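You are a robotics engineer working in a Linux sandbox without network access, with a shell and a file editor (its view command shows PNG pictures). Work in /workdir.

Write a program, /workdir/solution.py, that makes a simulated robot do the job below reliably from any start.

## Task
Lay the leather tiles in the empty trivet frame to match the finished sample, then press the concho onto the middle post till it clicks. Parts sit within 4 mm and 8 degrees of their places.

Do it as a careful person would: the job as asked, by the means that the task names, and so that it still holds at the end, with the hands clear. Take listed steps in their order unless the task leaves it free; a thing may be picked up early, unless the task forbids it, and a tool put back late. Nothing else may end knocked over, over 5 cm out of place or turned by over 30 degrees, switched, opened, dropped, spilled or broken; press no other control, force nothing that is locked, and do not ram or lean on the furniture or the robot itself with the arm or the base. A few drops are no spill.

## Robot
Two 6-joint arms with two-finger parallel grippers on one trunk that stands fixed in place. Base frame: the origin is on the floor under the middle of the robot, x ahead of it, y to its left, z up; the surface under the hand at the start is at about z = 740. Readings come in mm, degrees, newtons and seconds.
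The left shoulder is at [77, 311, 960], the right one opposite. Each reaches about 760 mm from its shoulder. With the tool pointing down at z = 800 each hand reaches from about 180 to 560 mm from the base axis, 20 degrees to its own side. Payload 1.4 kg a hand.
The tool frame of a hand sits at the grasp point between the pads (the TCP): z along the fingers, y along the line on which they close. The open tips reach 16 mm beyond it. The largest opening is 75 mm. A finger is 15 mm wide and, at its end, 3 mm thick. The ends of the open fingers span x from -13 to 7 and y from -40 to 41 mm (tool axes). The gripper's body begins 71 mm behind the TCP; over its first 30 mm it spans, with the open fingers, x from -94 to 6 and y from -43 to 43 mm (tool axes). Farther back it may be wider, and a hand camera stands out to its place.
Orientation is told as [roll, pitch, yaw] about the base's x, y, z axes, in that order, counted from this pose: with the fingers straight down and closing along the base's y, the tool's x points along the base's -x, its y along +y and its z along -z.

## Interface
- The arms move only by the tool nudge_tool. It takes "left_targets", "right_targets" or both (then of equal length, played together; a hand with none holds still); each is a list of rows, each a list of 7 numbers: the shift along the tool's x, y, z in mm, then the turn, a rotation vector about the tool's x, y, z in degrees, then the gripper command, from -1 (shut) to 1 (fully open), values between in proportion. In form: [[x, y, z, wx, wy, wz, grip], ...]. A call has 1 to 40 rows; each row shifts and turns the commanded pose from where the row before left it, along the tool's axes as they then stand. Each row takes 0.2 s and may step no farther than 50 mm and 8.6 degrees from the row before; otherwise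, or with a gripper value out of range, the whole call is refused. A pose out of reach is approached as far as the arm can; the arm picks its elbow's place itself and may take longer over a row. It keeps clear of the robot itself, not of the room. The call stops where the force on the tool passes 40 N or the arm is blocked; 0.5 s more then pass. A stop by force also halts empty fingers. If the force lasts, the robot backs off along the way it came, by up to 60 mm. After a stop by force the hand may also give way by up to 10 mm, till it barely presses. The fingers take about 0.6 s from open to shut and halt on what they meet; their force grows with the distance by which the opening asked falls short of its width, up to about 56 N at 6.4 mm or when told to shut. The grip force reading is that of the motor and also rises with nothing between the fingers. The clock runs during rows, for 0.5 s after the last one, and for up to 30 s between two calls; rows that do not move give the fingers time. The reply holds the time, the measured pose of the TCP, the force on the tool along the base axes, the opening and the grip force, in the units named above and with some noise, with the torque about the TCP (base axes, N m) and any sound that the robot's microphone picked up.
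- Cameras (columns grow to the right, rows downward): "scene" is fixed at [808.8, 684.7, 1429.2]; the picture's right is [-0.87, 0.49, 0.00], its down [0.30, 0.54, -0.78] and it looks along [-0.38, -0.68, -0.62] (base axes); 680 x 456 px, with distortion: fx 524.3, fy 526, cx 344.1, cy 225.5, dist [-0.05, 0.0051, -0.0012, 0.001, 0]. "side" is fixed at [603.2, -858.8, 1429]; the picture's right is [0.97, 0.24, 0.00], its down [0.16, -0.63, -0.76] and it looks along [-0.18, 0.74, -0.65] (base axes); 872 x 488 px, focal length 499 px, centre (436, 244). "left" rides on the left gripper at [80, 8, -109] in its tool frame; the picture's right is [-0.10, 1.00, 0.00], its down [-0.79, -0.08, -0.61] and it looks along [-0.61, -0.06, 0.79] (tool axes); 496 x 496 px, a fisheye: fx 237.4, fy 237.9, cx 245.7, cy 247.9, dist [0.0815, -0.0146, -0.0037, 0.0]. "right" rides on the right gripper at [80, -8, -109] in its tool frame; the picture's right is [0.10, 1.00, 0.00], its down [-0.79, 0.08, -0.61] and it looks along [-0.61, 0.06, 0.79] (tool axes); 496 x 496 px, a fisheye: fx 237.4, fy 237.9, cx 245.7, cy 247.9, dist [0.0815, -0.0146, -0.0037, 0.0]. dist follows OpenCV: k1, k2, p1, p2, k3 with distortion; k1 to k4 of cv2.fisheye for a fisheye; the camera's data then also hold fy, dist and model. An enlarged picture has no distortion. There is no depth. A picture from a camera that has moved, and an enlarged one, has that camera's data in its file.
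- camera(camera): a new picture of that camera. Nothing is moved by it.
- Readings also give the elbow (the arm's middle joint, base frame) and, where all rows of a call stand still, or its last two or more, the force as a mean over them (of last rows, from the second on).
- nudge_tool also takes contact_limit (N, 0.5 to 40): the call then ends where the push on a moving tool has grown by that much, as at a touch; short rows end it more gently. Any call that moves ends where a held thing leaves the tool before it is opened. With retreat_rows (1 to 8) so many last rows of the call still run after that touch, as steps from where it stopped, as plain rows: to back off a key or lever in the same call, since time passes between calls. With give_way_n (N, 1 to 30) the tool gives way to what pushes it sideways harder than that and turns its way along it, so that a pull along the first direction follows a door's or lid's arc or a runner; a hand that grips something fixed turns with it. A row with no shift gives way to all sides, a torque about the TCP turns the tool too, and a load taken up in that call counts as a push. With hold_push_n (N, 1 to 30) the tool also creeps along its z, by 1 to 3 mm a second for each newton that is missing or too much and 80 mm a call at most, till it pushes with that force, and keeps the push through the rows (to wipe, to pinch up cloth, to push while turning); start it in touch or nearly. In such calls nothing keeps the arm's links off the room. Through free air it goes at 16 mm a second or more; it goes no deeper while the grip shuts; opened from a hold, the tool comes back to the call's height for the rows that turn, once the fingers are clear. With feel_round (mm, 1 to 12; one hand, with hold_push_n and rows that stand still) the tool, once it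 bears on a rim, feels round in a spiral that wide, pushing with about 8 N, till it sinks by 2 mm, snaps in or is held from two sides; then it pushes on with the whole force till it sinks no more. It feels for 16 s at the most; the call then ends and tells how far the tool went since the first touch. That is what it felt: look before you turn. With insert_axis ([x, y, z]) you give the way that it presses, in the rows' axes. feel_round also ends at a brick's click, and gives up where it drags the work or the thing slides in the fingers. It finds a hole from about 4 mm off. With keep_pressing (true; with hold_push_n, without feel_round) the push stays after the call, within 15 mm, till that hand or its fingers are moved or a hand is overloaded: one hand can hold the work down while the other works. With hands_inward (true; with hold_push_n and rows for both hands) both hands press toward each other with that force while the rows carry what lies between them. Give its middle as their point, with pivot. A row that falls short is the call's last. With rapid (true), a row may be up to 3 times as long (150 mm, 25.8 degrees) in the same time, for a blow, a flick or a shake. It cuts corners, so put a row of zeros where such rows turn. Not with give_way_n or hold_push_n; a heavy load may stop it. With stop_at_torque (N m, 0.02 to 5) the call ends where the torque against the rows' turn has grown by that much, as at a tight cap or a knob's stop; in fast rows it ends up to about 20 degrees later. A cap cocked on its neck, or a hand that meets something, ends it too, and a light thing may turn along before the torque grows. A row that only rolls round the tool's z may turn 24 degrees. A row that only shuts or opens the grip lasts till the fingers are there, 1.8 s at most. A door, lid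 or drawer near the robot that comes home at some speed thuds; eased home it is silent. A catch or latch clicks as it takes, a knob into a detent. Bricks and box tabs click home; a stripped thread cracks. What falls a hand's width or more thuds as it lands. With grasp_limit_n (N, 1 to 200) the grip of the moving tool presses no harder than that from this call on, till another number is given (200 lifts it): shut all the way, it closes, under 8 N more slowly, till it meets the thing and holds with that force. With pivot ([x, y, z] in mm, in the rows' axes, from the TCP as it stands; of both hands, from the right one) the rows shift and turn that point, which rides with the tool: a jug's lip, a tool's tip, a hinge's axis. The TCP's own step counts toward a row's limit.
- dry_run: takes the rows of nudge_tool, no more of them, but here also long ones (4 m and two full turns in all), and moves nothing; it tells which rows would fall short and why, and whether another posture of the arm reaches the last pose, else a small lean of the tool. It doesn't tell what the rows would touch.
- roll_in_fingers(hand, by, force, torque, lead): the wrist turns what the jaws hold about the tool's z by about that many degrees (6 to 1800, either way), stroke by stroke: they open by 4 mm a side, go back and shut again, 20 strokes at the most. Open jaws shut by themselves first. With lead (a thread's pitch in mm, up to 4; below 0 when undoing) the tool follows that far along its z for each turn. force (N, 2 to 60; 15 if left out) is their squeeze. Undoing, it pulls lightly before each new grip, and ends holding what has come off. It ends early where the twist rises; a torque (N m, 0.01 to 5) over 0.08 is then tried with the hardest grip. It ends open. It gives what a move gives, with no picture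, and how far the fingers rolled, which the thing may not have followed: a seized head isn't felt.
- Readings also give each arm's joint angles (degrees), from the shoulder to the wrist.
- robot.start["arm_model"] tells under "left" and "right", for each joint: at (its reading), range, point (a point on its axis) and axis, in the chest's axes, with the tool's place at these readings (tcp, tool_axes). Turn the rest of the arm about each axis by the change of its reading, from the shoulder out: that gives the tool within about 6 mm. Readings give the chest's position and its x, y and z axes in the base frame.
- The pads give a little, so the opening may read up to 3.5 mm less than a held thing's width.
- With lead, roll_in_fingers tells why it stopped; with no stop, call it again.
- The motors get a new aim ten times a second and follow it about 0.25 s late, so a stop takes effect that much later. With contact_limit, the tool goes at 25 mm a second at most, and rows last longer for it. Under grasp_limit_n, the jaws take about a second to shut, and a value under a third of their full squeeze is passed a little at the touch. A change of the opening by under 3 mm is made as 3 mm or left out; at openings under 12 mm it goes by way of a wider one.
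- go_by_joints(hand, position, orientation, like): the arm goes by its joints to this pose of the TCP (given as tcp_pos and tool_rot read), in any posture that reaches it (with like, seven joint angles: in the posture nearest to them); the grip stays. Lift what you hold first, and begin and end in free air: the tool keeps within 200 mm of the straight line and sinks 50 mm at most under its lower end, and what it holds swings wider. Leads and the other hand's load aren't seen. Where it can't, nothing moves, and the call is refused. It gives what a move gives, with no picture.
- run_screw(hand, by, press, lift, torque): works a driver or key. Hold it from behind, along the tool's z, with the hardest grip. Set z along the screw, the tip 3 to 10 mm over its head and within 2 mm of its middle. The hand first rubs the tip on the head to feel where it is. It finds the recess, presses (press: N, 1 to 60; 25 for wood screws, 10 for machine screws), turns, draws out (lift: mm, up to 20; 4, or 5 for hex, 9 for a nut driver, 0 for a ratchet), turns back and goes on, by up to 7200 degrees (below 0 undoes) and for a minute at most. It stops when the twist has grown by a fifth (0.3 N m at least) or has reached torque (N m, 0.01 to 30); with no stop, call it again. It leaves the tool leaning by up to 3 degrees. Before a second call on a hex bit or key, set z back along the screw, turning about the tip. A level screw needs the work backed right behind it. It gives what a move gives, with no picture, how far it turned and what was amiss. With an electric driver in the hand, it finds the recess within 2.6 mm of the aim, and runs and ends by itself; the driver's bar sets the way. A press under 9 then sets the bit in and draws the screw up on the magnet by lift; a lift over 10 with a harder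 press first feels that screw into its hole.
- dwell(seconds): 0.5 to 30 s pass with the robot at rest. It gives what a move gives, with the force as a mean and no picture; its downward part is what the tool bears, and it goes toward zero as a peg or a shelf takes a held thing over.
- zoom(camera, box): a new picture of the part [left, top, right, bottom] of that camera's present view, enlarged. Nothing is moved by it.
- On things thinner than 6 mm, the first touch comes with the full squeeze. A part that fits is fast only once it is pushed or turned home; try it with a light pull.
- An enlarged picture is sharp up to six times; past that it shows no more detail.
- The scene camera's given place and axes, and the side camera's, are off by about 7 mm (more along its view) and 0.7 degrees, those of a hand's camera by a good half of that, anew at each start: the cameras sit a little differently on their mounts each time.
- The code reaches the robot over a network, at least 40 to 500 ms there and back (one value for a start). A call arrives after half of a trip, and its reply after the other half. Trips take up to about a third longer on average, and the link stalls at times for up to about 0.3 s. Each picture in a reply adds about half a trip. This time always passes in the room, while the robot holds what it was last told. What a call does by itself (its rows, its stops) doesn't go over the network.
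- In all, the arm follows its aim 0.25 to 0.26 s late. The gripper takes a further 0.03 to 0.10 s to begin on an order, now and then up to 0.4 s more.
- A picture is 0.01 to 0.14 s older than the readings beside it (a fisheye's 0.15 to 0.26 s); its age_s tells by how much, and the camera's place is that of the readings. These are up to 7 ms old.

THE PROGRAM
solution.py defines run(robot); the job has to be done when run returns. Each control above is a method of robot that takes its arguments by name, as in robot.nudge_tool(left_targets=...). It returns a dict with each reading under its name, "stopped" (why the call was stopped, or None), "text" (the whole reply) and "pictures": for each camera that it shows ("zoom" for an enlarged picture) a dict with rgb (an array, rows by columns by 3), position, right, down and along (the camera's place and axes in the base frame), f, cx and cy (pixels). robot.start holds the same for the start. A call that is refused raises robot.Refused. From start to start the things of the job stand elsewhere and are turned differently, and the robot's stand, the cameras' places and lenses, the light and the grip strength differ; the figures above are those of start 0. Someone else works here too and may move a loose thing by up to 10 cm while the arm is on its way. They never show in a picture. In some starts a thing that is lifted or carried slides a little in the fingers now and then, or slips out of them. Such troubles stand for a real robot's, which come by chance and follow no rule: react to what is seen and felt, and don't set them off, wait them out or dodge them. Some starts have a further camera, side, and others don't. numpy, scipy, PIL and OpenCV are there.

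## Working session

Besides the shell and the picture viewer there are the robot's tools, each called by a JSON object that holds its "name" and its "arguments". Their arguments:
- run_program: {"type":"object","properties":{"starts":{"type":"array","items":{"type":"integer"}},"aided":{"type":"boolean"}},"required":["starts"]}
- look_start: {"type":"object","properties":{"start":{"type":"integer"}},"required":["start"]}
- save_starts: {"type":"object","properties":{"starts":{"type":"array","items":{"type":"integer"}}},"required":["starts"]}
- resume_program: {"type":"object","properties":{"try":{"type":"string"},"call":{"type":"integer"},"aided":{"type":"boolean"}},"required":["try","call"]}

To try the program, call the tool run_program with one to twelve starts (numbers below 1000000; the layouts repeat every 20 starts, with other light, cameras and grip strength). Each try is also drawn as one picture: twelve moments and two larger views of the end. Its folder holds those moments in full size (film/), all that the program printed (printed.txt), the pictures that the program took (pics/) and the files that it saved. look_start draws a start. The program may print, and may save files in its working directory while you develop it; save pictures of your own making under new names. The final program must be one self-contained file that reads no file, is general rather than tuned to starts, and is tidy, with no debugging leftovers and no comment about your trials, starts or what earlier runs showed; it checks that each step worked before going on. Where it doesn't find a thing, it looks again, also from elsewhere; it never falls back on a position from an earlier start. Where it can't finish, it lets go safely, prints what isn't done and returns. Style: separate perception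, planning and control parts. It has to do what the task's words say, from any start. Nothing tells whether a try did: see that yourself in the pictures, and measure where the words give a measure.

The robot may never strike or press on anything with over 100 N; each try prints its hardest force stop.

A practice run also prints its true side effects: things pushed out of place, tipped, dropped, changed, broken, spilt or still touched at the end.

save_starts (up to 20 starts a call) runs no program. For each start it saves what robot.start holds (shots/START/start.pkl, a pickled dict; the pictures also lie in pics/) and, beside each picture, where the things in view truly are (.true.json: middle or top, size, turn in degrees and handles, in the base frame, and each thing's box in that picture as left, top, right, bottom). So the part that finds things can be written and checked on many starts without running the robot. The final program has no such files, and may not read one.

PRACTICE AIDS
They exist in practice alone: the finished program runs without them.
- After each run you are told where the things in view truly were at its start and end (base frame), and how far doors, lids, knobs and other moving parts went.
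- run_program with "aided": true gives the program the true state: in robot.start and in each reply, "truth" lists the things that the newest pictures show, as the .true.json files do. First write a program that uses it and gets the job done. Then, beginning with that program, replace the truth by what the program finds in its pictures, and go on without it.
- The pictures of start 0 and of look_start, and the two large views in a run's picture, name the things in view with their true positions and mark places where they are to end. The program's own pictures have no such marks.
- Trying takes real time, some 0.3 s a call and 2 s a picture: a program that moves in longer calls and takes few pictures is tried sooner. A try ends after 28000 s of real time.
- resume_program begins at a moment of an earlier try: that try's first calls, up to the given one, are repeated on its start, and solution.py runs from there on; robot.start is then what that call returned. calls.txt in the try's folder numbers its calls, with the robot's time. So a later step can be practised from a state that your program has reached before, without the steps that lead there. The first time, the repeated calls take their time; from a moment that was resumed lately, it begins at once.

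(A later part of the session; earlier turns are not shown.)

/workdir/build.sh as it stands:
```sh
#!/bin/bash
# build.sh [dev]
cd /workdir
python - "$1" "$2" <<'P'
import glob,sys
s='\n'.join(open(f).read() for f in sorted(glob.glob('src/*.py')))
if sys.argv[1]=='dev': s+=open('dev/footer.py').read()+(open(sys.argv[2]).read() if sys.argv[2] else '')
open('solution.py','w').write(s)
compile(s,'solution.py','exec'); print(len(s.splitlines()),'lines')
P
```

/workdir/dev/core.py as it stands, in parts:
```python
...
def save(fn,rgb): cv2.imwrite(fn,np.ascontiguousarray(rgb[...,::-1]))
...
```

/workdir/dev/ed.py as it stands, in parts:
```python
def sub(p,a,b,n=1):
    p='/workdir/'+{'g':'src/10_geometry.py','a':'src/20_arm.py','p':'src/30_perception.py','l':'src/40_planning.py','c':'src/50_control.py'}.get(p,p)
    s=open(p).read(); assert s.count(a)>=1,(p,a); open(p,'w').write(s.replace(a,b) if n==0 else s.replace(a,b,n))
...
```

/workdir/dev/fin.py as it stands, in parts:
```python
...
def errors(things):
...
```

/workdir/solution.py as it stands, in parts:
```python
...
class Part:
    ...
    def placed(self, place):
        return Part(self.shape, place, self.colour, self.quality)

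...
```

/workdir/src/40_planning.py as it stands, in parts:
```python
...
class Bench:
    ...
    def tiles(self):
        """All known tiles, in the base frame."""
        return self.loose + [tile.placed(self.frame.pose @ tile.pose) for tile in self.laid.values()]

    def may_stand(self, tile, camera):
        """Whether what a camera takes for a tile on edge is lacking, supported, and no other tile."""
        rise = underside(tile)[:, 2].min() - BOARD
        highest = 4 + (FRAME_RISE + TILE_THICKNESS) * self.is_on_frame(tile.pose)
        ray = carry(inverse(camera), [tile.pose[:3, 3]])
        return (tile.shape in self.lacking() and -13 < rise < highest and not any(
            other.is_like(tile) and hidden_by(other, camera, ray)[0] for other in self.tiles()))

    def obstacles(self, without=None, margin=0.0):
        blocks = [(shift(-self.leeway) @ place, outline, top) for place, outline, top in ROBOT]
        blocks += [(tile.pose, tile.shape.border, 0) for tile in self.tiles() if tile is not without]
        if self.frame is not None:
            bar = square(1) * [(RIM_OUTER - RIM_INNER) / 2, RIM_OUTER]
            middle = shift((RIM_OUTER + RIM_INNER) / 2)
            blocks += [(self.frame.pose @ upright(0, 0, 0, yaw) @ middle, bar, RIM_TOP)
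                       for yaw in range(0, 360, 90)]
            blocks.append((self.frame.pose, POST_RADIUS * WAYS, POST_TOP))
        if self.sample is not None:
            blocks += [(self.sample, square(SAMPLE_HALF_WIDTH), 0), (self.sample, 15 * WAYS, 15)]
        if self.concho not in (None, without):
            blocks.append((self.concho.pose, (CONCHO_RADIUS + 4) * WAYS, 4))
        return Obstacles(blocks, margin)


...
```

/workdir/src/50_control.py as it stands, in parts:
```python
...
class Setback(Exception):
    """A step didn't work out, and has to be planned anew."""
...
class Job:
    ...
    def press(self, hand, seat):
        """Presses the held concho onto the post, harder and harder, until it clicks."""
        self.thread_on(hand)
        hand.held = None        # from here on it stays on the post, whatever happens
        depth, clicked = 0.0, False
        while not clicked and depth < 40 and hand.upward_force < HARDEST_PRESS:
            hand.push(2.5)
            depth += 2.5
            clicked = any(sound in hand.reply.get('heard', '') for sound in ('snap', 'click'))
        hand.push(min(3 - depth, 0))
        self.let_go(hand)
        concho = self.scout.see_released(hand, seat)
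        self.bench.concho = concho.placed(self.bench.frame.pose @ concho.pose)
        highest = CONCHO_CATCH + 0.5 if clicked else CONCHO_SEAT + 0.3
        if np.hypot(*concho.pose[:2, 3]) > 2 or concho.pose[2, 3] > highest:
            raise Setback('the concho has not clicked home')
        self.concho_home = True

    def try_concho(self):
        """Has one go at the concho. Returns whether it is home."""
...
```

```bash
cd /workdir && python - <<'P'
import re
f='src/40_planning.py'
s=open(f).read()
s=s.replace('''        return self.loose + [tile.placed(self.frame.pose @ tile.pose) for tile in self.laid.values()]
''','''        laid = [tile.placed(self.frame.pose @ tile.pose) for tile in self.laid.values()]
        return self.loose + laid
''')
s=s.replace('''"""Whether what a camera takes for a tile on edge is lacking, supported, and no other tile."""''','''"""Whether what a camera takes for a tile on edge is lacking, supported, and none other."""''')
s=s.replace('''        blocks += [(tile.pose, tile.shape.border, 0) for tile in self.tiles() if tile is not without]
''','''        blocks += [(tile.pose, tile.shape.border, 0)
                   for tile in self.tiles() if tile is not without]
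''')
open(f,'w').write(s)
P
./build.sh && awk 'length>100' solution.py; python -m pyflakes solution.py 2>&1 | head; grep -n -B3 -A1 '^# =====' solution.py | head -80; ls runs | tail -30; ls runs/028*; cat dev/fin.py; cat dev/footer.py
```

```text
2266 lines
python3.13: No module named pyflakes
17-from scipy.spatial import cKDTree
18-from scipy.spatial.transform import Rotation
19-
20:# ======================================================================================
21-# Geometry
22:# ======================================================================================
23-
--
112-    return np.array([[half, half], [-half, half], [-half, -half], [half, -half]], float)
113-
114-
115:# ======================================================================================
116-# The parts
117:# ======================================================================================
118-
--
203-
204-
205-
206:# ======================================================================================
207-# The arms
208:# ======================================================================================
209-
--
371-            marks[thing] = shift(x, y) @ marks[thing] @ upright(0, 0, 0, yaw)
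372-
373-
374:# ======================================================================================
375-# Perception
376:# ======================================================================================
377-
--
920-
921-
922-
923:# ======================================================================================
924-# Planning
925:# ======================================================================================
926-
--
1407-    return best[1]
1408-
1409-
1410:# ======================================================================================
1411-# Control
1412:# ======================================================================================
1413-
037_start139
038_start134
039_start138
040_start141
041_start142
041_start143
041_start144
041_start145
041_start146
041_start147
041_start153
041_start154
042_start148
042_start149
042_start150
042_start151
042_start152
042_start155
042_start156
042_start157
042_start158
042_start159
042_start173
042_start174
043_start151
044_start147
045_start148
046_start158
047_start147
048_start148
runs/028_start130:
calls.txt
film
film.png
pics
printed.txt
solution.py

runs/028_start131:
calls.txt
film
film.png
pics
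printed.txt
solution.py

runs/028_start132:
calls.txt
film
film.png
pics
printed.txt
solution.py

runs/028_start133:
calls.txt
film
film.png
pics
printed.txt
solution.py
"""fin.py RUN...: true final errors from the truth in the logs (aided) or result text"""
import sys,glob,re; sys.path.insert(0,'/workdir/dev')
from core import *
def errors(things):
    C=np.array([t[1] for t in things]); c=np.array([min((375,425,475),key=lambda x:abs(x-C[:,0].mean())),round((C[:,1].mean()+5)/10)*10-5])
    out=[]
    for name,p,yaw in things:
        sh=[x for x in SHAPES if x.name in name][0]
        T=upright(*(np.array(p[:2])-c),0,yaw+{DIAMOND:0,SQUARE:45,TRIANGLE:180}[sh])@shift(-1.95 if sh is TRIANGLE else 0); t=Part(sh,T)
        sl=min((s for s in pattern() if s.shape is sh),key=lambda s:apart(s.pose,T)); m=between(sl.pose,t.pose_near(sl.pose))
        out.append((np.hypot(*m[:2]),abs(m[5]),p[2]-762,sh.name[0],m[0]))
    return out
def things(l): return [(t['name'],t['centre'],t['yaw']) for t in l['r'].get('truth',[]) if 'tile' in t['name']]
if __name__=='__main__':
  for run in sys.argv[1:]:
    for d in sorted(glob.glob(f'/workdir/runs/{int(run):03d}_start*')):
        L=pickle.load(open(d+'/log.pkl','rb')); T=open(d+'/trace.txt').read()
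        m=re.search(r'\[(\d+)\] TAKE \w+ (square|triangle)',T)
        if not m: continue
        known={}
        E=errors(things(max(L[-8:],key=lambda l:len(things(l)))))
        C=np.mean([t[1] for t in things(max(L[-8:],key=lambda l:len(things(l))))],0)
        S=[t for t in things(L[int(m[1])]) if 'diamond' in t[0] and np.hypot(*(np.array(t[1])-C)[:2])<60]
        S=errors(S) if len(S)==8 else [(np.nan,)]
        print(d.split('/')[-1],'star',np.sort([e[0] for e in S])[-2:].round(1),'end',len(E),['%s%.1f'%(e[3],e[0]) for e in sorted(E)[-2:]],'deg %.1f'%max(e[1] for e in E),'z',max(abs(e[2]) for e in E))
#break


# ---- development only ----
import sys as _sys; _sys.path.insert(0, '/workdir/dev')
import devhooks as _dh
_MAX = 12
run = _dh.wrap(globals())
```

```bash
cd /workdir && sed -i 's/^s=.*$/s="\\n\\n\\n".join(open(f).read().strip("\\n") for f in sorted(glob.glob("src\/*.py")))+"\\n"/' build.sh && ./build.sh && python - <<'P'
import ast,re
s=open('/workdir/solution.py').read()
print('triple blanks', s.count('\n\n\n\n'))
t=ast.parse(s)
names=[]
for n in ast.walk(t):
    if isinstance(n,(ast.FunctionDef,ast.ClassDef)): names.append(n.name)
for n in t.body:
    if isinstance(n,ast.Assign):
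        for x in ast.walk(n.targets[0]):
            if isinstance(x,ast.Name): names.append(x.id)
    if isinstance(n,(ast.Import,ast.ImportFrom)):
        names+=[a.asname or a.name for a in n.names]
for n in set(names):
    if len(re.findall(r'\b'+n+r'\b',s))<2: print('unused',n)
for a in set(re.findall(r'self\.(\w+)',s)):
    if len(re.findall(r'\.'+a+r'\b',s))<2: print('attr once',a)
P
mkdir -p tmp/src_049 && cp src/* tmp/src_049/ && cp solution.py tmp/clean_049.py
```

```text
2264 lines
triple blanks 0
unused __len__
unused __getitem__
attr once retrieve
attr once aim_for
attr once lay
attr once work_on_tiles
attr once doubt
attr once get_bearings
attr once draw_out
attr once thread_on
attr once turn_over
attr once straighten
attr once take
attr once withdraw
attr once roll_over
attr once seen
attr once lay_next_tile
attr once topple
attr once press
attr once try_concho
```

{"name": "run_program", "arguments": {"starts": [200,201,202,203,204,205,206,207,208,209]}}

```text
start 200: the program ran to its end; ended at 1013 s after 675 calls; force stops 0; side effects: none; picture: runs/049_start200/film.png
truly, at the start (base frame, mm): leather diamond tile middle [299.0, 48.0, 754.0], turned -132.0 degrees; leather diamond tile middle [350.0, -290.0, 754.0], turned -82.0 degrees; leather diamond tile middle [429.0, -285.0, 754.0], turned -84.0 degrees; leather diamond tile middle [534.0, 151.0, 754.0], turned -3.0 degrees; leather diamond tile middle [309.0, 293.0, 754.0], turned -63.0 degrees; leather diamond tile middle [572.0, -478.0, 754.0], turned 152.0 degrees; leather diamond tile middle [613.0, 82.0, 754.0], turned 78.0 degrees; leather diamond tile middle [321.0, -504.0, 754.0], turned -59.0 degrees; leather triangle tile middle [345.0, 195.0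, 754.0], turned 6.0 degrees; leather triangle tile middle [481.0, 58.0, 754.0], turned 14.0 degrees; leather triangle tile middle [282.0, -196.0, 754.0], turned 170.0 degrees; leather triangle tile middle [512.0, -360.0, 754.0], turned -19.0 degrees; leather square tile middle [575.0, 250.0, 754.0], turned -27.0 degrees; leather square tile middle [429.0, 237.0, 754.0], turned 80.0 degrees; leather square tile middle [265.0, -290.0, 754.0], turned -45.0 degrees; leather square tile middle [350.0, -405.0, 754.0], turned -44.0 degrees
truly, at the end (base frame, mm): leather diamond tile middle [441.0, -145.0, 762.0], turned 113.0 degrees; leather diamond tile middle [409.0, -144.0, 762.0], turned 67.0 degrees; leather diamond tile middle [463.0, -89.0, 762.0], turned -158.0 degrees; leather diamond tile middle [388.0, -90.0, 762.0], turned -23.0 degrees; leather diamond tile middle [411.0, -67.0, 762.0], turned -67.0 degrees; leather diamond tile middle [441.0, -67.0, 762.0], turned -112.0 degrees; leather diamond tile middle [388.0, -121.0, 762.0], turned 22.0 degrees; leather diamond tile middle [462.0, -120.0, 762.0], turned -23.0 degrees; leather triangle tile middle [425.0, -44.0, 762.0], turned 90.0 degrees; leather triangle tile middle [487.0, -105.0, 762.0], turned 0.0 degrees; leather triangle tile middle [363.0, -105.0, 762.0], turned -180.0 degrees; leather triangle tile middle [424.0, -167.0, 762.0], turned -90.0 degrees; leather square tile middle [479.0, -52.0, 762.0], turned -45.0 degrees; leather square tile middle [372.0, -51.0, 762.0], turned 45.0 degrees; leather square tile middle [479.0, -159.0, 762.0], turned -45.0 degrees; leather square tile middle [371.0, -159.0, 762.0], turned 135.0 degrees
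the fingers do not get to the diamond; trying again
Done.

start 201: the program ran to its end; ended at 1107 s after 707 calls; force stops 0; side effects: none; picture: runs/049_start201/film.png
truly, at the start (base frame, mm): leather diamond tile middle [350.0, 230.0, 754.0], turned -87.0 degrees; leather diamond tile middle [460.0, -181.0, 754.0], turned -157.0 degrees; leather diamond tile middle [439.0, -286.0, 754.0], turned -177.0 degrees; leather diamond tile middle [413.0, 432.0, 754.0], turned 154.0 degrees; leather diamond tile middle [303.0, 380.0, 754.0], turned 146.0 degrees; leather diamond tile middle [532.0, -338.0, 754.0], turned 6.0 degrees; leather diamond tile middle [517.0, 261.0, 754.0], turned -123.0 degrees; leather diamond tile middle [265.0, -255.0, 754.0], turned -84.0 degrees; leather triangle tile middle [418.0, 203.0, 754.0], turned 61.0 degrees; leather triangle tile middle [406.0, 362.0, 754.0], turned -68.0 degrees; leather triangle tile middle [481.0, -111.0, 754.0], turned 100.0 degrees; leather triangle tile middle [354.0, -163.0, 754.0], turned -81.0 degrees; leather square tile middle [603.0, 319.0, 754.0], turned 178.0 degrees; leather square tile middle [265.0, 230.0, 754.0], turned -46.0 degrees; leather square tile middle [265.0, -140.0, 754.0], turned -45.0 degrees; leather square tile middle [340.0, -288.0, 754.0], turned 33.0 degrees
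truly, at the end (base frame, mm): leather diamond tile middle [463.0, 61.0, 762.0], turned -158.0 degrees; leather diamond tile middle [463.0, 30.0, 762.0], turned -23.0 degrees; leather diamond tile middle [441.0, 7.0, 762.0], turned -68.0 degrees; leather diamond tile middle [441.0, 82.0, 762.0], turned -112.0 degrees; leather diamond tile middle [410.0, 82.0, 762.0], turned 113.0 degrees; leather diamond tile middle [410.0, 7.0, 762.0], turned 66.0 degrees; leather diamond tile middle [388.0, 29.0, 762.0], turned 22.0 degrees; leather diamond tile middle [386.0, 62.0, 762.0], turned 158.0 degrees; leather triangle tile middle [486.0, 44.0, 762.0], turned 0.0 degrees; leather triangle tile middle [364.0, 46.0, 762.0], turned 180.0 degrees; leather triangle tile middle [425.0, 105.0, 762.0], turned 90.0 degrees; leather triangle tile middle [426.0, -15.0, 762.0], turned -91.0 degrees; leather square tile middle [478.0, 98.0, 762.0], turned 135.0 degrees; leather square tile middle [371.0, 99.0, 762.0], turned -45.0 degrees; leather square tile middle [372.0, -9.0, 762.0], turned -45.0 degrees; leather square tile middle [480.0, -9.0, 762.0], turned -45.0 degrees
Done.

start 202: the program ran to its end; ended at 1003 s after 621 calls; force stops 0; side effects: none; picture: runs/049_start202/film.png
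truly, at the start (base frame, mm): leather diamond tile middle [547.0, 226.0, 754.0], turned -61.0 degrees; leather diamond tile middle [542.0, -444.0, 754.0], turned 94.0 degrees; leather diamond tile middle [416.0, -248.0, 754.0], turned -61.0 degrees; leather diamond tile middle [434.0, 301.0, 754.0], turned -5.0 degrees; leather diamond tile middle [265.0, 245.0, 754.0], turned -94.0 degrees; leather diamond tile middle [509.0, -291.0, 754.0], turned -50.0 degrees; leather diamond tile middle [546.0, 340.0, 754.0], turned 14.0 degrees; leather diamond tile middle [385.0, -450.0, 754.0], turned 91.0 degrees; leather triangle tile middle [471.0, 234.0, 754.0], turned -42.0 degrees; leather triangle tile middle [317.0, 333.0, 754.0], turned 34.0 degrees; leather triangle tile middle [324.0, -439.0, 754.0], turned -82.0 degrees; leather triangle tile middle [435.0, -336.0, 754.0], turned 10.0 degrees; leather square tile middle [438.0, 113.0, 754.0], turned 11.0 degrees; leather square tile middle [340.0, 171.0, 754.0], turned 134.0 degrees; leather square tile middle [265.0, -240.0, 754.0], turned -45.0 degrees; leather square tile middle [350.0, -343.0, 754.0], turned -67.0 degrees
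truly, at the end (base frame, mm): leather diamond tile middle [408.0, -16.0, 762.0], turned -67.0 degrees; leather diamond tile middle [463.0, -71.0, 762.0], turned 158.0 degrees; leather diamond tile middle [441.0, -95.0, 762.0], turned -68.0 degrees; leather diamond tile middle [441.0, -17.0, 762.0], turned -113.0 degrees; leather diamond tile middle [463.0, -39.0, 762.0], turned -158.0 degrees; leather diamond tile middle [387.0, -39.0, 762.0], turned -22.0 degrees; leather diamond tile middle [387.0, -70.0, 762.0], turned -158.0 degrees; leather diamond tile middle [409.0, -92.0, 762.0], turned -113.0 degrees; leather triangle tile middle [363.0, -54.0, 762.0], turned 180.0 degrees; leather triangle tile middle [424.0, 6.0, 762.0], turned 90.0 degrees; leather triangle tile middle [487.0, -55.0, 762.0], turned 0.0 degrees; leather triangle tile middle [424.0, -117.0, 762.0], turned -90.0 degrees; leather square tile middle [479.0, -1.0, 762.0], turned 45.0 degrees; leather square tile middle [370.0, -1.0, 762.0], turned 135.0 degrees; leather square tile middle [371.0, -109.0, 762.0], turned -45.0 degrees; leather square tile middle [480.0, -108.0, 762.0], turned 45.0 degrees
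Done.

start 203: the program ran to its end; ended at 937 s after 587 calls; force stops 0; side effects: none; picture: runs/049_start203/film.png
truly, at the start (base frame, mm): leather diamond tile middle [391.0, 373.0, 754.0], turned 147.0 degrees; leather diamond tile middle [300.0, -237.0, 754.0], turned 46.0 degrees; leather diamond tile middle [299.0, -152.0, 754.0], turned 175.0 degrees; leather diamond tile middle [487.0, 160.0, 754.0], turned 45.0 degrees; leather diamond tile middle [238.0, 307.0, 754.0], turned 105.0 degrees; leather diamond tile middle [441.0, -237.0, 754.0], turned 86.0 degrees; leather diamond tile middle [376.0, 141.0, 754.0], turned -52.0 degrees; leather diamond tile middle [215.0, -305.0, 754.0], turned -84.0 degrees; leather triangle tile middle [371.0, 283.0, 754.0], turned -99.0 degrees; leather triangle tile middle [469.0, 252.0, 754.0], turned 82.0 degrees; leather triangle tile middle [363.0, -389.0, 754.0], turned -164.0 degrees; leather triangle tile middle [450.0, -359.0, 754.0], turned -29.0 degrees; leather square tile middle [536.0, 362.0, 754.0], turned 14.0 degrees; leather square tile middle [275.0, 152.0, 754.0], turned 47.0 degrees; leather square tile middle [445.0, -147.0, 754.0], turned -179.0 degrees; leather square tile middle [290.0, -355.0, 754.0], turned -77.0 degrees
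truly, at the end (base frame, mm): leather diamond tile middle [414.0, 10.0, 762.0], turned -157.0 degrees; leather diamond tile middle [338.0, 11.0, 762.0], turned -23.0 degrees; leather diamond tile middle [392.0, -44.0, 762.0], turned 113.0 degrees; leather diamond tile middle [391.0, 32.0, 762.0], turned -113.0 degrees; leather diamond tile middle [338.0, -20.0, 762.0], turned 22.0 degrees; leather diamond tile middle [413.0, -21.0, 762.0], turned -23.0 degrees; leather diamond tile middle [360.0, 32.0, 762.0], turned -68.0 degrees; leather diamond tile middle [360.0, -43.0, 762.0], turned 67.0 degrees; leather triangle tile middle [314.0, -4.0, 762.0], turned 180.0 degrees; leather triangle tile middle [375.0, 56.0, 762.0], turned 90.0 degrees; leather triangle tile middle [437.0, -4.0, 762.0], turned 0.0 degrees; leather triangle tile middle [375.0, -67.0, 762.0], turned -91.0 degrees; leather square tile middle [321.0, 49.0, 762.0], turned -45.0 degrees; leather square tile middle [430.0, 48.0, 762.0], turned 45.0 degrees; leather square tile middle [430.0, -59.0, 762.0], turned -45.0 degrees; leather square tile middle [321.0, -60.0, 762.0], turned -45.0 degrees
Done.

start 204: the program ran to its end; ended at 992 s after 601 calls; force stops 0; side effects: none; picture: runs/049_start204/film.png
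truly, at the start (base frame, mm): leather diamond tile middle [547.0, 75.0, 754.0], turned 13.0 degrees; leather diamond tile middle [300.0, -290.0, 754.0], turned -82.0 degrees; leather diamond tile middle [397.0, -348.0, 754.0], turned 127.0 degrees; leather diamond tile middle [459.0, 245.0, 754.0], turned 42.0 degrees; leather diamond tile middle [269.0, 181.0, 754.0], turned 7.0 degrees; leather diamond tile middle [470.0, -290.0, 754.0], turned -83.0 degrees; leather diamond tile middle [470.0, 80.0, 754.0], turned -100.0 degrees; leather diamond tile middle [215.0, -405.0, 754.0], turned -84.0 degrees; leather triangle tile middle [314.0, 263.0, 754.0], turned 37.0 degrees; leather triangle tile middle [236.0, -28.0, 754.0], turned -28.0 degrees; leather triangle tile middle [403.0, -241.0, 754.0], turned 121.0 degrees; leather triangle tile middle [460.0, -458.0, 754.0], turned -104.0 degrees; leather square tile middle [312.0, 56.0, 754.0], turned 68.0 degrees; leather square tile middle [215.0, 80.0, 754.0], turned -46.0 degrees; leather square tile middle [215.0, -290.0, 754.0], turned -45.0 degrees; leather square tile middle [310.0, -477.0, 754.0], turned -20.0 degrees
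truly, at the end (base frame, mm): leather diamond tile middle [414.0, -89.0, 762.0], turned 23.0 degrees; leather diamond tile middle [337.0, -90.0, 762.0], turned -22.0 degrees; leather diamond tile middle [391.0, -144.0, 762.0], turned -68.0 degrees; leather diamond tile middle [391.0, -68.0, 762.0], turned 67.0 degrees; leather diamond tile middle [337.0, -121.0, 762.0], turned 23.0 degrees; leather diamond tile middle [413.0, -122.0, 762.0], turned -23.0 degrees; leather diamond tile middle [359.0, -68.0, 762.0], turned -67.0 degrees; leather diamond tile middle [360.0, -143.0, 762.0], turned 67.0 degrees; leather triangle tile middle [376.0, -45.0, 762.0], turned 89.0 degrees; leather triangle tile middle [437.0, -105.0, 762.0], turned 0.0 degrees; leather triangle tile middle [313.0, -104.0, 762.0], turned 180.0 degrees; leather triangle tile middle [374.0, -167.0, 762.0], turned -90.0 degrees; leather square tile middle [322.0, -52.0, 762.0], turned 45.0 degrees; leather square tile middle [322.0, -160.0, 762.0], turned 45.0 degrees; leather square tile middle [428.0, -160.0, 762.0], turned 45.0 degrees; leather square tile middle [429.0, -52.0, 762.0], turned 135.0 degrees
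Done.

start 205: the program ran to its end; ended at 1025 s after 639 calls; force stops 0; side effects: none; picture: runs/049_start205/film.png
truly, at the start (base frame, mm): leather diamond tile middle [400.0, 80.0, 754.0], turned -87.0 degrees; leather diamond tile middle [403.0, -252.0, 754.0], turned -75.0 degrees; leather diamond tile middle [480.0, -260.0, 754.0], turned -87.0 degrees; leather diamond tile middle [461.0, 164.0, 754.0], turned -154.0 degrees; leather diamond tile middle [449.0, 287.0, 754.0], turned -51.0 degrees; leather diamond tile middle [556.0, -261.0, 754.0], turned 67.0 degrees; leather diamond tile middle [378.0, 289.0, 754.0], turned 82.0 degrees; leather diamond tile middle [424.0, -498.0, 754.0], turned -92.0 degrees; leather triangle tile middle [356.0, 178.0, 754.0], turned -32.0 degrees; leather triangle tile middle [542.0, 273.0, 754.0], turned 93.0 degrees; leather triangle tile middle [508.0, -499.0, 754.0], turned -157.0 degrees; leather triangle tile middle [637.0, -461.0, 754.0], turned -79.0 degrees; leather square tile middle [648.0, 250.0, 754.0], turned -19.0 degrees; leather square tile middle [315.0, 80.0, 754.0], turned -46.0 degrees; leather square tile middle [315.0, -290.0, 754.0], turned -45.0 degrees; leather square tile middle [421.0, -383.0, 754.0], turned -126.0 degrees
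truly, at the end (base frame, mm): leather diamond tile middle [514.0, -89.0, 762.0], turned -157.0 degrees; leather diamond tile middle [514.0, -120.0, 762.0], turned 158.0 degrees; leather diamond tile middle [491.0, -143.0, 762.0], turned -68.0 degrees; leather diamond tile middle [437.0, -89.0, 762.0], turned 157.0 degrees; leather diamond tile middle [459.0, -66.0, 762.0], turned -68.0 degrees; leather diamond tile middle [491.0, -68.0, 762.0], turned -113.0 degrees; leather diamond tile middle [438.0, -121.0, 762.0], turned 22.0 degrees; leather diamond tile middle [459.0, -143.0, 762.0], turned 67.0 degrees; leather triangle tile middle [414.0, -104.0, 762.0], turned 179.0 degrees; leather triangle tile middle [475.0, -44.0, 762.0], turned 90.0 degrees; leather triangle tile middle [475.0, -167.0, 762.0], turned -90.0 degrees; leather triangle tile middle [537.0, -105.0, 762.0], turned 0.0 degrees; leather square tile middle [529.0, -51.0, 762.0], turned -45.0 degrees; leather square tile middle [422.0, -159.0, 762.0], turned 45.0 degrees; leather square tile middle [529.0, -159.0, 762.0], turned -45.0 degrees; leather square tile middle [421.0, -51.0, 762.0], turned 45.0 degrees
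the diamond has moved; trying again
Done.

start 206: the program ran to its end; ended at 1116 s after 652 calls; force stops 0; side effects: none; picture: runs/049_start206/film.png
truly, at the start (base frame, mm): leather diamond tile middle [588.0, 238.0, 754.0], turned 120.0 degrees; leather diamond tile middle [535.0, -427.0, 754.0], turned 166.0 degrees; leather diamond tile middle [429.0, -452.0, 754.0], turned 80.0 degrees; leather diamond tile middle [339.0, 327.0, 754.0], turned 21.0 degrees; leather diamond tile middle [363.0, 167.0, 754.0], turned -12.0 degrees; leather diamond tile middle [365.0, -247.0, 754.0], turned -113.0 degrees; leather diamond tile middle [473.0, 140.0, 754.0], turned -29.0 degrees; leather diamond tile middle [265.0, -355.0, 754.0], turned -84.0 degrees; leather triangle tile middle [530.0, 340.0, 754.0], turned 97.0 degrees; leather triangle tile middle [503.0, 253.0, 754.0], turned -113.0 degrees; leather triangle tile middle [516.0, -197.0, 754.0], turned -101.0 degrees; leather triangle tile middle [459.0, -267.0, 754.0], turned 28.0 degrees; leather square tile middle [607.0, 121.0, 754.0], turned -67.0 degrees; leather square tile middle [265.0, 130.0, 754.0], turned -46.0 degrees; leather square tile middle [265.0, -240.0, 754.0], turned -45.0 degrees; leather square tile middle [415.0, -358.0, 754.0], turned -144.0 degrees
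truly, at the end (base frame, mm): leather diamond tile middle [441.0, -93.0, 762.0], turned 112.0 degrees; leather diamond tile middle [463.0, -70.0, 762.0], turned 158.0 degrees; leather diamond tile middle [465.0, -39.0, 762.0], turned 23.0 degrees; leather diamond tile middle [441.0, -17.0, 762.0], turned -113.0 degrees; leather diamond tile middle [387.0, -71.0, 762.0], turned 23.0 degrees; leather diamond tile middle [409.0, -93.0, 762.0], turned -113.0 degrees; leather diamond tile middle [409.0, -16.0, 762.0], turned -67.0 degrees; leather diamond tile middle [386.0, -39.0, 762.0], turned 157.0 degrees; leather triangle tile middle [424.0, 7.0, 762.0], turned 90.0 degrees; leather triangle tile middle [363.0, -54.0, 762.0], turned 180.0 degrees; leather triangle tile middle [487.0, -55.0, 762.0], turned 0.0 degrees; leather triangle tile middle [426.0, -116.0, 762.0], turned -90.0 degrees; leather square tile middle [479.0, -1.0, 762.0], turned -45.0 degrees; leather square tile middle [370.0, -2.0, 762.0], turned -45.0 degrees; leather square tile middle [479.0, -109.0, 762.0], turned -45.0 degrees; leather square tile middle [371.0, -110.0, 762.0], turned -135.0 degrees
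the fingers do not get to the square; trying again
the tile does not get between its neighbours; trying again
Done.

start 207: the program ran to its end; ended at 915 s after 596 calls; force stops 0; side effects: none; picture: runs/049_start207/film.png
truly, at the start (base frame, mm): leather diamond tile middle [447.0, 280.0, 754.0], turned 2.0 degrees; leather diamond tile middle [513.0, -456.0, 754.0], turned 33.0 degrees; leather diamond tile middle [439.0, -380.0, 754.0], turned -8.0 degrees; leather diamond tile middle [480.0, 79.0, 754.0], turned -176.0 degrees; leather diamond tile middle [296.0, 279.0, 754.0], turned -25.0 degrees; leather diamond tile middle [470.0, -290.0, 754.0], turned -83.0 degrees; leather diamond tile middle [560.0, 69.0, 754.0], turned 93.0 degrees; leather diamond tile middle [215.0, -405.0, 754.0], turned -84.0 degrees; leather triangle tile middle [260.0, 206.0, 754.0], turned -171.0 degrees; leather triangle tile middle [422.0, 206.0, 754.0], turned 42.0 degrees; leather triangle tile middle [397.0, -254.0, 754.0], turned 133.0 degrees; leather triangle tile middle [387.0, -493.0, 754.0], turned 7.0 degrees; leather square tile middle [546.0, 245.0, 754.0], turned 147.0 degrees; leather square tile middle [325.0, 71.0, 754.0], turned -98.0 degrees; leather square tile middle [215.0, -290.0, 754.0], turned -45.0 degrees; leather square tile middle [290.0, -454.0, 754.0], turned -145.0 degrees
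truly, at the end (base frame, mm): leather diamond tile middle [359.0, -67.0, 762.0], turned -68.0 degrees; leather diamond tile middle [391.0, -66.0, 762.0], turned 68.0 degrees; leather diamond tile middle [413.0, -89.0, 762.0], turned 22.0 degrees; leather diamond tile middle [336.0, -89.0, 762.0], turned 158.0 degrees; leather diamond tile middle [338.0, -121.0, 762.0], turned 22.0 degrees; leather diamond tile middle [359.0, -143.0, 762.0], turned 67.0 degrees; leather diamond tile middle [390.0, -143.0, 762.0], turned 112.0 degrees; leather diamond tile middle [414.0, -120.0, 762.0], turned 157.0 degrees; leather triangle tile middle [375.0, -166.0, 762.0], turned -90.0 degrees; leather triangle tile middle [375.0, -44.0, 762.0], turned 90.0 degrees; leather triangle tile middle [314.0, -107.0, 762.0], turned 180.0 degrees; leather triangle tile middle [437.0, -105.0, 762.0], turned 0.0 degrees; leather square tile middle [322.0, -51.0, 762.0], turned 45.0 degrees; leather square tile middle [430.0, -52.0, 762.0], turned -135.0 degrees; leather square tile middle [321.0, -159.0, 762.0], turned 45.0 degrees; leather square tile middle [430.0, -158.0, 762.0], turned 45.0 degrees
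Done.

start 208: the program ran to its end; ended at 914 s after 623 calls; force stops 0; side effects: none; picture: runs/049_start208/film.png
truly, at the start (base frame, mm): leather diamond tile middle [378.0, 201.0, 754.0], turned -24.0 degrees; leather diamond tile middle [374.0, -103.0, 754.0], turned -75.0 degrees; leather diamond tile middle [592.0, -314.0, 754.0], turned 87.0 degrees; leather diamond tile middle [424.0, 312.0, 754.0], turned 95.0 degrees; leather diamond tile middle [338.0, 429.0, 754.0], turned 149.0 degrees; leather diamond tile middle [282.0, -25.0, 754.0], turned -84.0 degrees; leather diamond tile middle [477.0, 210.0, 754.0], turned -147.0 degrees; leather diamond tile middle [265.0, -255.0, 754.0], turned -84.0 degrees; leather triangle tile middle [481.0, 406.0, 754.0], turned -2.0 degrees; leather triangle tile middle [580.0, 195.0, 754.0], turned 3.0 degrees; leather triangle tile middle [499.0, -116.0, 754.0], turned -30.0 degrees; leather triangle tile middle [493.0, -336.0, 754.0], turned -51.0 degrees; leather square tile middle [572.0, 337.0, 754.0], turned -136.0 degrees; leather square tile middle [265.0, 230.0, 754.0], turned -46.0 degrees; leather square tile middle [265.0, -140.0, 754.0], turned -45.0 degrees; leather square tile middle [431.0, -216.0, 754.0], turned -32.0 degrees
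truly, at the end (base frame, mm): leather diamond tile middle [410.0, 83.0, 762.0], turned -68.0 degrees; leather diamond tile middle [409.0, 7.0, 762.0], turned 67.0 degrees; leather diamond tile middle [440.0, 7.0, 762.0], turned 113.0 degrees; leather diamond tile middle [442.0, 83.0, 762.0], turned 68.0 degrees; leather diamond tile middle [463.0, 61.0, 762.0], turned -157.0 degrees; leather diamond tile middle [462.0, 30.0, 762.0], turned -22.0 degrees; leather diamond tile middle [388.0, 31.0, 762.0], turned -158.0 degrees; leather diamond tile middle [387.0, 62.0, 762.0], turned 157.0 degrees; leather triangle tile middle [424.0, 107.0, 762.0], turned 91.0 degrees; leather triangle tile middle [363.0, 47.0, 762.0], turned 180.0 degrees; leather triangle tile middle [486.0, 45.0, 762.0], turned 2.0 degrees; leather triangle tile middle [424.0, -16.0, 762.0], turned -89.0 degrees; leather square tile middle [372.0, 99.0, 762.0], turned -135.0 degrees; leather square tile middle [480.0, 98.0, 762.0], turned -45.0 degrees; leather square tile middle [371.0, -8.0, 762.0], turned -45.0 degrees; leather square tile middle [479.0, -9.0, 762.0], turned -48.0 degrees
Done.

start 209: the program ran to its end; ended at 1234 s after 688 calls; force stops 0; side effects: none; picture: runs/049_start209/film.png
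truly, at the start (base frame, mm): leather diamond tile middle [288.0, 213.0, 754.0], turned -97.0 degrees; leather diamond tile middle [350.0, -190.0, 754.0], turned -82.0 degrees; leather diamond tile middle [476.0, -367.0, 754.0], turned -49.0 degrees; leather diamond tile middle [502.0, 260.0, 754.0], turned 102.0 degrees; leather diamond tile middle [469.0, 391.0, 754.0], turned -27.0 degrees; leather diamond tile middle [520.0, -190.0, 754.0], turned -83.0 degrees; leather diamond tile middle [614.0, 167.0, 754.0], turned 177.0 degrees; leather diamond tile middle [265.0, -305.0, 754.0], turned -84.0 degrees; leather triangle tile middle [395.0, 300.0, 754.0], turned -88.0 degrees; leather triangle tile middle [502.0, 129.0, 754.0], turned 77.0 degrees; leather triangle tile middle [361.0, -401.0, 754.0], turned 126.0 degrees; leather triangle tile middle [405.0, -184.0, 754.0], turned -8.0 degrees; leather square tile middle [588.0, 335.0, 754.0], turned -175.0 degrees; leather square tile middle [358.0, 378.0, 754.0], turned -42.0 degrees; leather square tile middle [265.0, -190.0, 754.0], turned -45.0 degrees; leather square tile middle [363.0, -302.0, 754.0], turned 84.0 degrees
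truly, at the end (base frame, mm): leather diamond tile middle [387.0, -20.0, 762.0], turned 23.0 degrees; leather diamond tile middle [463.0, -20.0, 762.0], turned -23.0 degrees; leather diamond tile middle [440.0, -42.0, 762.0], turned -65.0 degrees; leather diamond tile middle [441.0, 33.0, 762.0], turned 67.0 degrees; leather diamond tile middle [409.0, 33.0, 762.0], turned -68.0 degrees; leather diamond tile middle [408.0, -43.0, 762.0], turned 68.0 degrees; leather diamond tile middle [463.0, 12.0, 762.0], turned -158.0 degrees; leather diamond tile middle [386.0, 11.0, 762.0], turned -22.0 degrees; leather triangle tile middle [364.0, -5.0, 762.0], turned 180.0 degrees; leather triangle tile middle [486.0, -5.0, 762.0], turned 0.0 degrees; leather triangle tile middle [427.0, 57.0, 762.0], turned 90.0 degrees; leather triangle tile middle [424.0, -67.0, 762.0], turned -91.0 degrees; leather square tile middle [480.0, 49.0, 762.0], turned -135.0 degrees; leather square tile middle [371.0, 49.0, 762.0], turned -45.0 degrees; leather square tile middle [480.0, -57.0, 762.0], turned -45.0 degrees; leather square tile middle [371.0, -59.0, 762.0], turned -135.0 degrees
the left hand stopped: stopped in row 17 (left hand): the held thing left the tool; the commanded pose is now the measured one; trying again
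Done.
```

View /workdir/runs/049_start209/film.png

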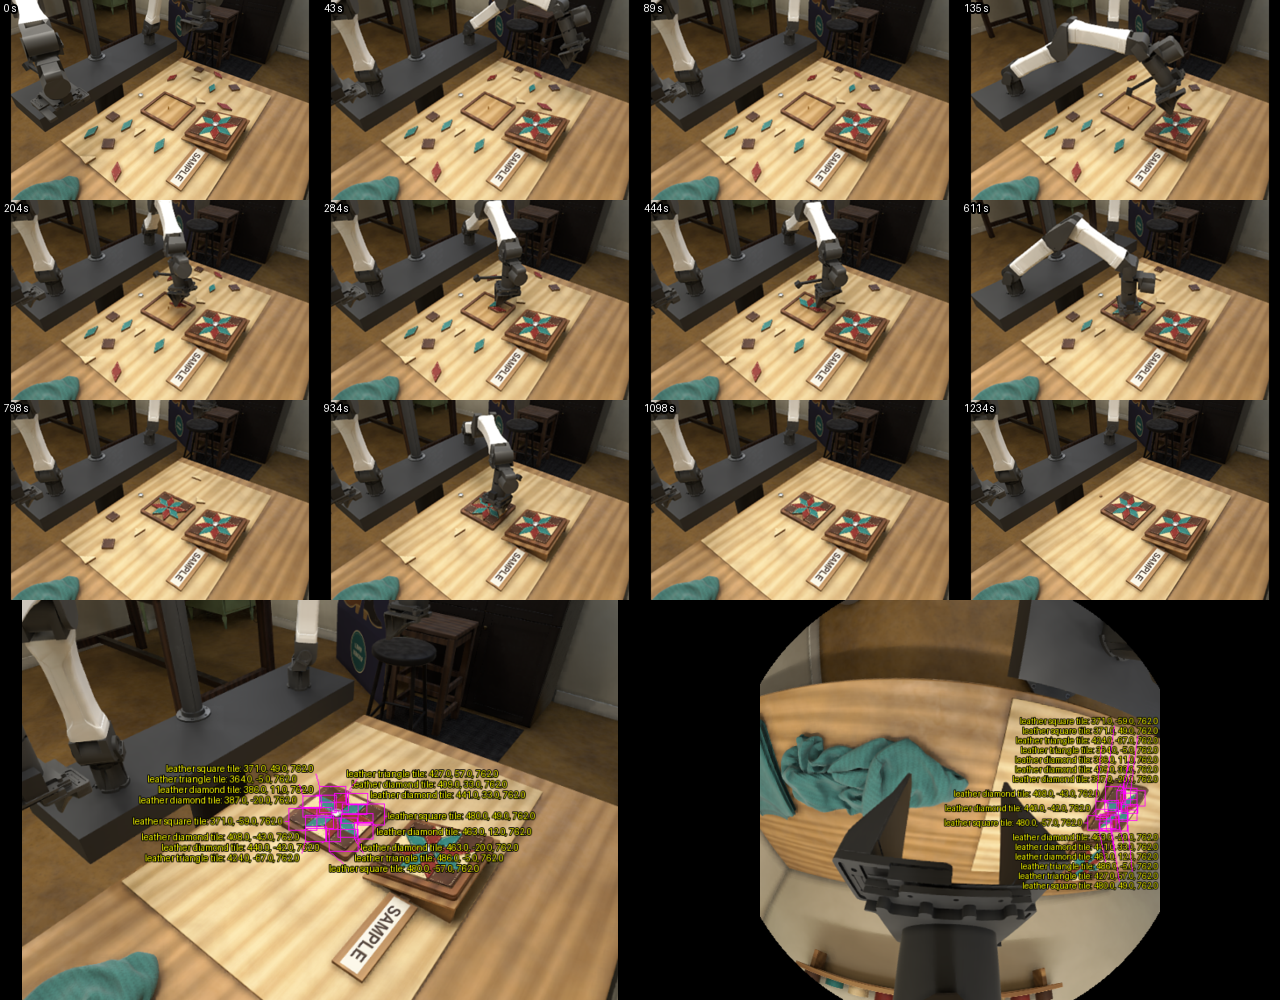

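```bash
cd /workdir; ls runs/049_start209/film runs/049_start209/pics | head -30; ls runs/049_start209/pics | tail -6; tail -25 runs/049_start209/calls.txt | cut -c1-200; cat runs/049_start209/printed.txt | cut -c1-300
```

```text
runs/049_start209/film:
00_0s.png
01_43s.png
02_89s.png
03_135s.png
04_204s.png
05_284s.png
06_444s.png
07_611s.png
08_798s.png
09_934s.png
10_1098s.png
11_1234s.png

runs/049_start209/pics:
000_left.json
000_left.png
000_right.json
000_right.png
000_scene.json
000_scene.png
000_side.json
000_side.png
004_zoom.json
004_zoom.png
005_zoom.json
005_zoom.png
007_zoom.json
007_zoom.png
008_zoom.json
739_zoom.json
739_zoom.png
740_zoom.json
740_zoom.png
744_zoom.json
744_zoom.png
664 1191.1 s zoom
665 1191.5 s zoom
666 1194.1 s nudge_tool
667 1194.4 s zoom
668 1194.9 s zoom
669 1197.7 s nudge_tool
670 1198.0 s zoom
671 1198.5 s zoom
672 1201.4 s nudge_tool
673 1201.8 s zoom
674 1202.3 s zoom
675 1205.0 s nudge_tool
676 1206.5 s nudge_tool
677 1207.9 s nudge_tool
678 1209.3 s nudge_tool
679 1210.8 s nudge_tool
680 1213.2 s nudge_tool
681 1214.5 s nudge_tool
682 1216.5 s nudge_tool
683 1216.9 s zoom
684 1217.4 s zoom
685 1224.8 s nudge_tool
686 1226.3 s nudge_tool
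687 1226.7 s zoom
688 1234.0 s nudge_tool
the left hand stopped: stopped in row 17 (left hand): the held thing left the tool; the commanded pose is now the measured one; trying again
Done.
```

```bash
cd /workdir && cat > tmp/ends049.txt <<'E'
200 d441,-145,113 d409,-144,67 d463,-89,-158 d388,-90,-23 d411,-67,-67 d441,-67,-112 d388,-121,22 d462,-120,-23 t425,-44,90 t487,-105,0 t363,-105,-180 t424,-167,-90 s479,-52,-45 s372,-51,45 s479,-159,-45 s371,-159,135
201 d463,61,-158 d463,30,-23 d441,7,-68 d441,82,-112 d410,82,113 d410,7,66 d388,29,22 d386,62,158 t486,44,0 t364,46,180 t425,105,90 t426,-15,-91 s478,98,135 s371,99,-45 s372,-9,-45 s480,-9,-45
202 d408,-16,-67 d463,-71,158 d441,-95,-68 d441,-17,-113 d463,-39,-158 d387,-39,-22 d387,-70,-158 d409,-92,-113 t363,-54,180 t424,6,90 t487,-55,0 t424,-117,-90 s479,-1,45 s370,-1,135 s371,-109,-45 s480,-108,45
203 d414,10,-157 d338,11,-23 d392,-44,113 d391,32,-113 d338,-20,22 d413,-21,-23 d360,32,-68 d360,-43,67 t314,-4,180 t375,56,90 t437,-4,0 t375,-67,-91 s321,49,-45 s430,48,45 s430,-59,-45 s321,-60,-45
204 d414,-89,23 d337,-90,-22 d391,-144,-68 d391,-68,67 d337,-121,23 d413,-122,-23 d359,-68,-67 d360,-143,67 t376,-45,89 t437,-105,0 t313,-104,180 t374,-167,-90 s322,-52,45 s322,-160,45 s428,-160,45 s429,-52,135
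205 d514,-89,-157 d514,-120,158 d491,-143,-68 d437,-89,157 d459,-66,-68 d491,-68,-113 d438,-121,22 d459,-143,67 t414,-104,179 t475,-44,90 t475,-167,-90 t537,-105,0 s529,-51,-45 s422,-159,45 s529,-159,-45 s421,-51,45
206 d441,-93,112 d463,-70,158 d465,-39,23 d441,-17,-113 d387,-71,23 d409,-93,-113 d409,-16,-67 d386,-39,157 t424,7,90 t363,-54,180 t487,-55,0 t426,-116,-90 s479,-1,-45 s370,-2,-45 s479,-109,-45 s371,-110,-135
207 d359,-67,-68 d391,-66,68 d413,-89,22 d336,-89,158 d338,-121,22 d359,-143,67 d390,-143,112 d414,-120,157 t375,-166,-90 t375,-44,90 t314,-107,180 t437,-105,0 s322,-51,45 s430,-52,-135 s321,-159,45 s430,-158,45
208 d410,83,-68 d409,7,67 d440,7,113 d442,83,68 d463,61,-157 d462,30,-22 d388,31,-158 d387,62,157 t424,107,91 t363,47,180 t486,45,2 t424,-16,-89 s372,99,-135 s480,98,-45 s371,-8,-45 s479,-9,-48
209 d387,-20,23 d463,-20,-23 d440,-42,-65 d441,33,67 d409,33,-68 d408,-43,68 d463,12,-158 d386,11,-22 t364,-5,180 t486,-5,0 t427,57,90 t424,-67,-91 s480,49,-135 s371,49,-45 s480,-57,-45 s371,-59,-135
E
cat > dev/ends.py <<'E'
import sys; sys.path.insert(0,'/workdir/dev')
f=sys.argv[1]; sys.argv=sys.argv[:1]
from fin import *
for l in open(f):
    st,*items=l.split()
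    th=[]
    for it in items:
        x,y,a=map(float,it[1:].split(','))
        th.append(({'d':'diamond','t':'triangle','s':'square'}[it[0]],[x,y,762],a))
    E=errors(th); print(st,len(E),'max mm %.1f'%max(e[0] for e in E),'deg %.1f'%max(e[1] for e in E))
E
python dev/ends.py tmp/ends049.txt
cat > dev/lastpics.py <<'E'
import sys,glob
from PIL import Image,ImageDraw
ds=sorted(glob.glob(f'/workdir/runs/{int(sys.argv[1]):03d}_start*'))
W=300
im=Image.new('RGB',(W*4,W*((len(ds)+1)//2)))
for i,d in enumerate(ds):
    p=sorted(glob.glob(d+'/pics/*_zoom.png'),key=lambda s:int(s.split('/')[-1].split('_')[0]))[-1]
    a=Image.open(p).convert('RGB').resize((W,W),Image.LANCZOS); ImageDraw.Draw(a).text((4,4),d[-6:],fill=(255,255,255))
    f=Image.open(sorted(glob.glob(d+'/film/*.png'))[-1]).convert('RGB'); w,h=f.size
    b=f.crop((int(w*.36),int(h*.3),int(w*.36)+int(h*.62),int(h*.92))).resize((W,W),Image.LANCZOS)
    im.paste(a,(W*2*(i%2),W*(i//2))); im.paste(b,(W*2*(i%2)+W,W*(i//2)))
im.save('/workdir/tmp/a.png')
E
python dev/lastpics.py 49
```

```text
200 16 max mm 2.0 deg 0.5
201 16 max mm 1.9 deg 1.5
202 16 max mm 1.6 deg 0.5
203 16 max mm 1.7 deg 1.0
204 16 max mm 2.0 deg 1.0
205 16 max mm 1.4 deg 1.0
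206 16 max mm 1.6 deg 0.5
207 16 max mm 2.1 deg 0.5
208 16 max mm 2.4 deg 3.0
209 16 max mm 2.4 deg 2.5
```

View /workdir/tmp/a.png

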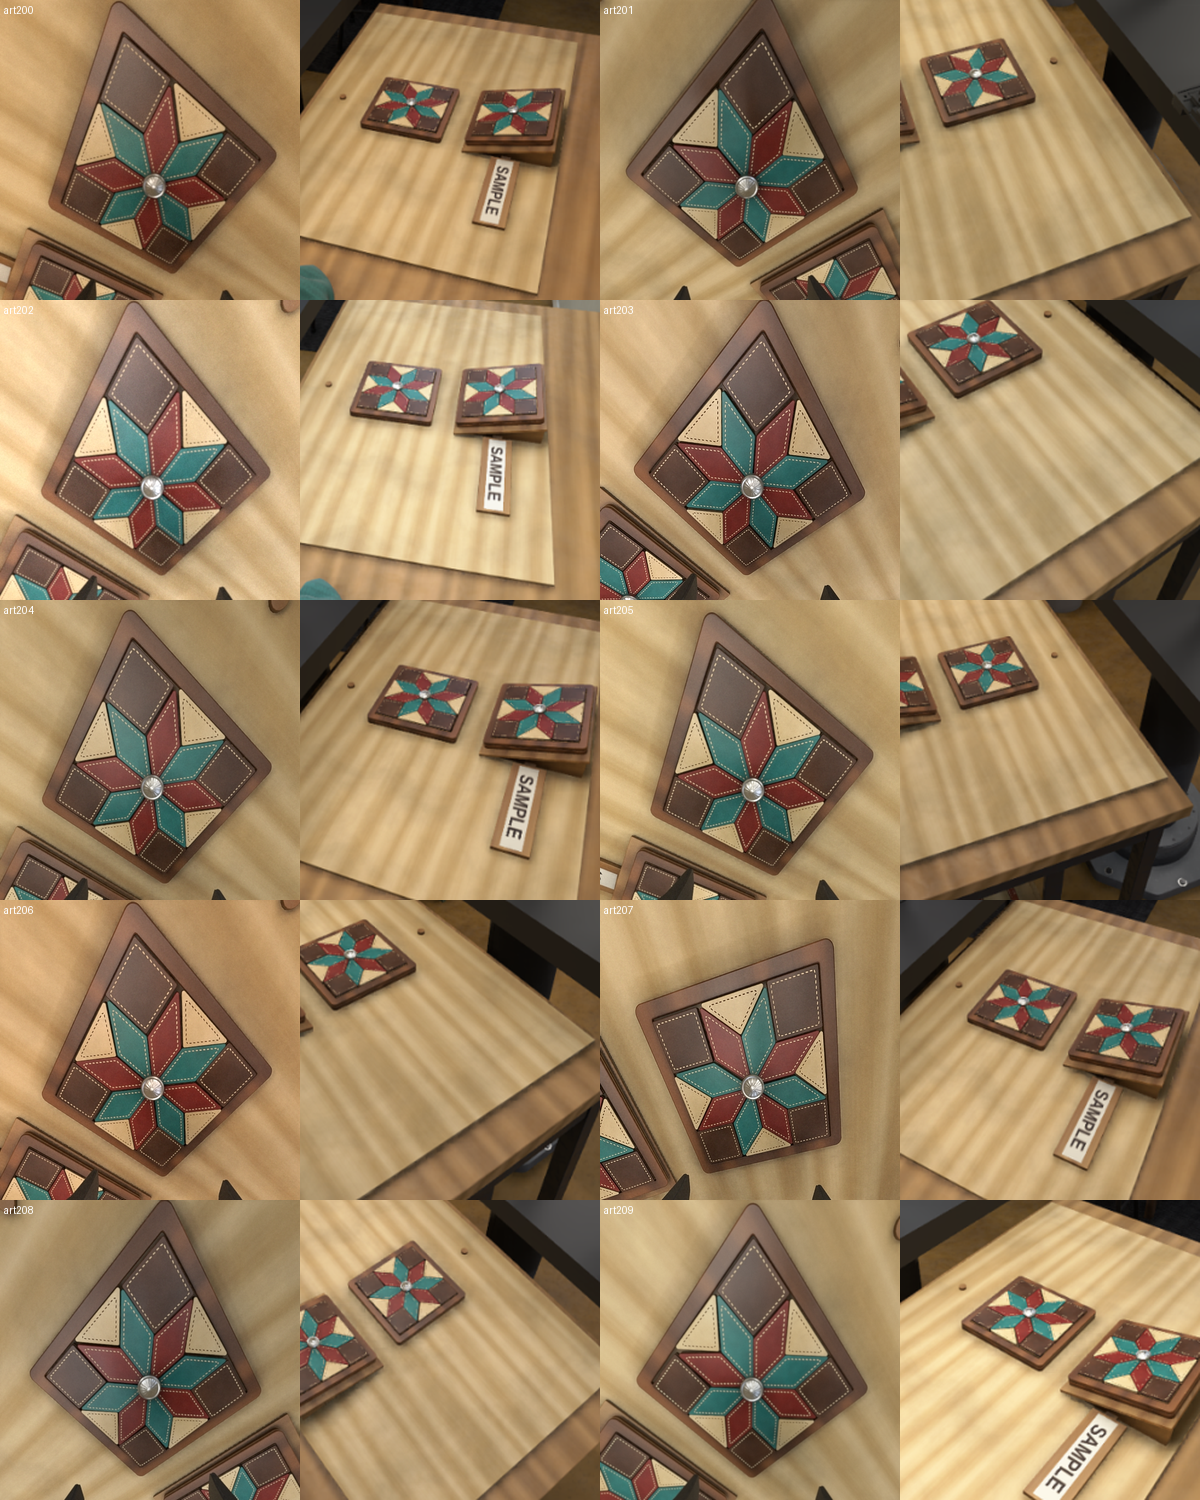

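```bash
cd /workdir && python - <<'P'
f='src/50_control.py'
s=open(f).read()
old='''            raise Setback('the concho has not clicked home')
        self.concho_home = True
'''
new='''            raise Setback('the concho has not clicked home')
        print('The concho has clicked home.' if clicked else 'The concho is seen to be home.')
        self.concho_home = True
'''
assert old in s
open(f,'w').write(s.replace(old,new))
P
./build.sh && diff tmp/clean_049.py solution.py; cp solution.py tmp/clean_050.py; awk 'length>100' solution.py; grep -nE "truth|open\(|pickle|devhooks|aided" solution.py
```

```text
2265 lines
2195a2196
>         print('The concho has clicked home.' if clicked else 'The concho is seen to be home.')
```

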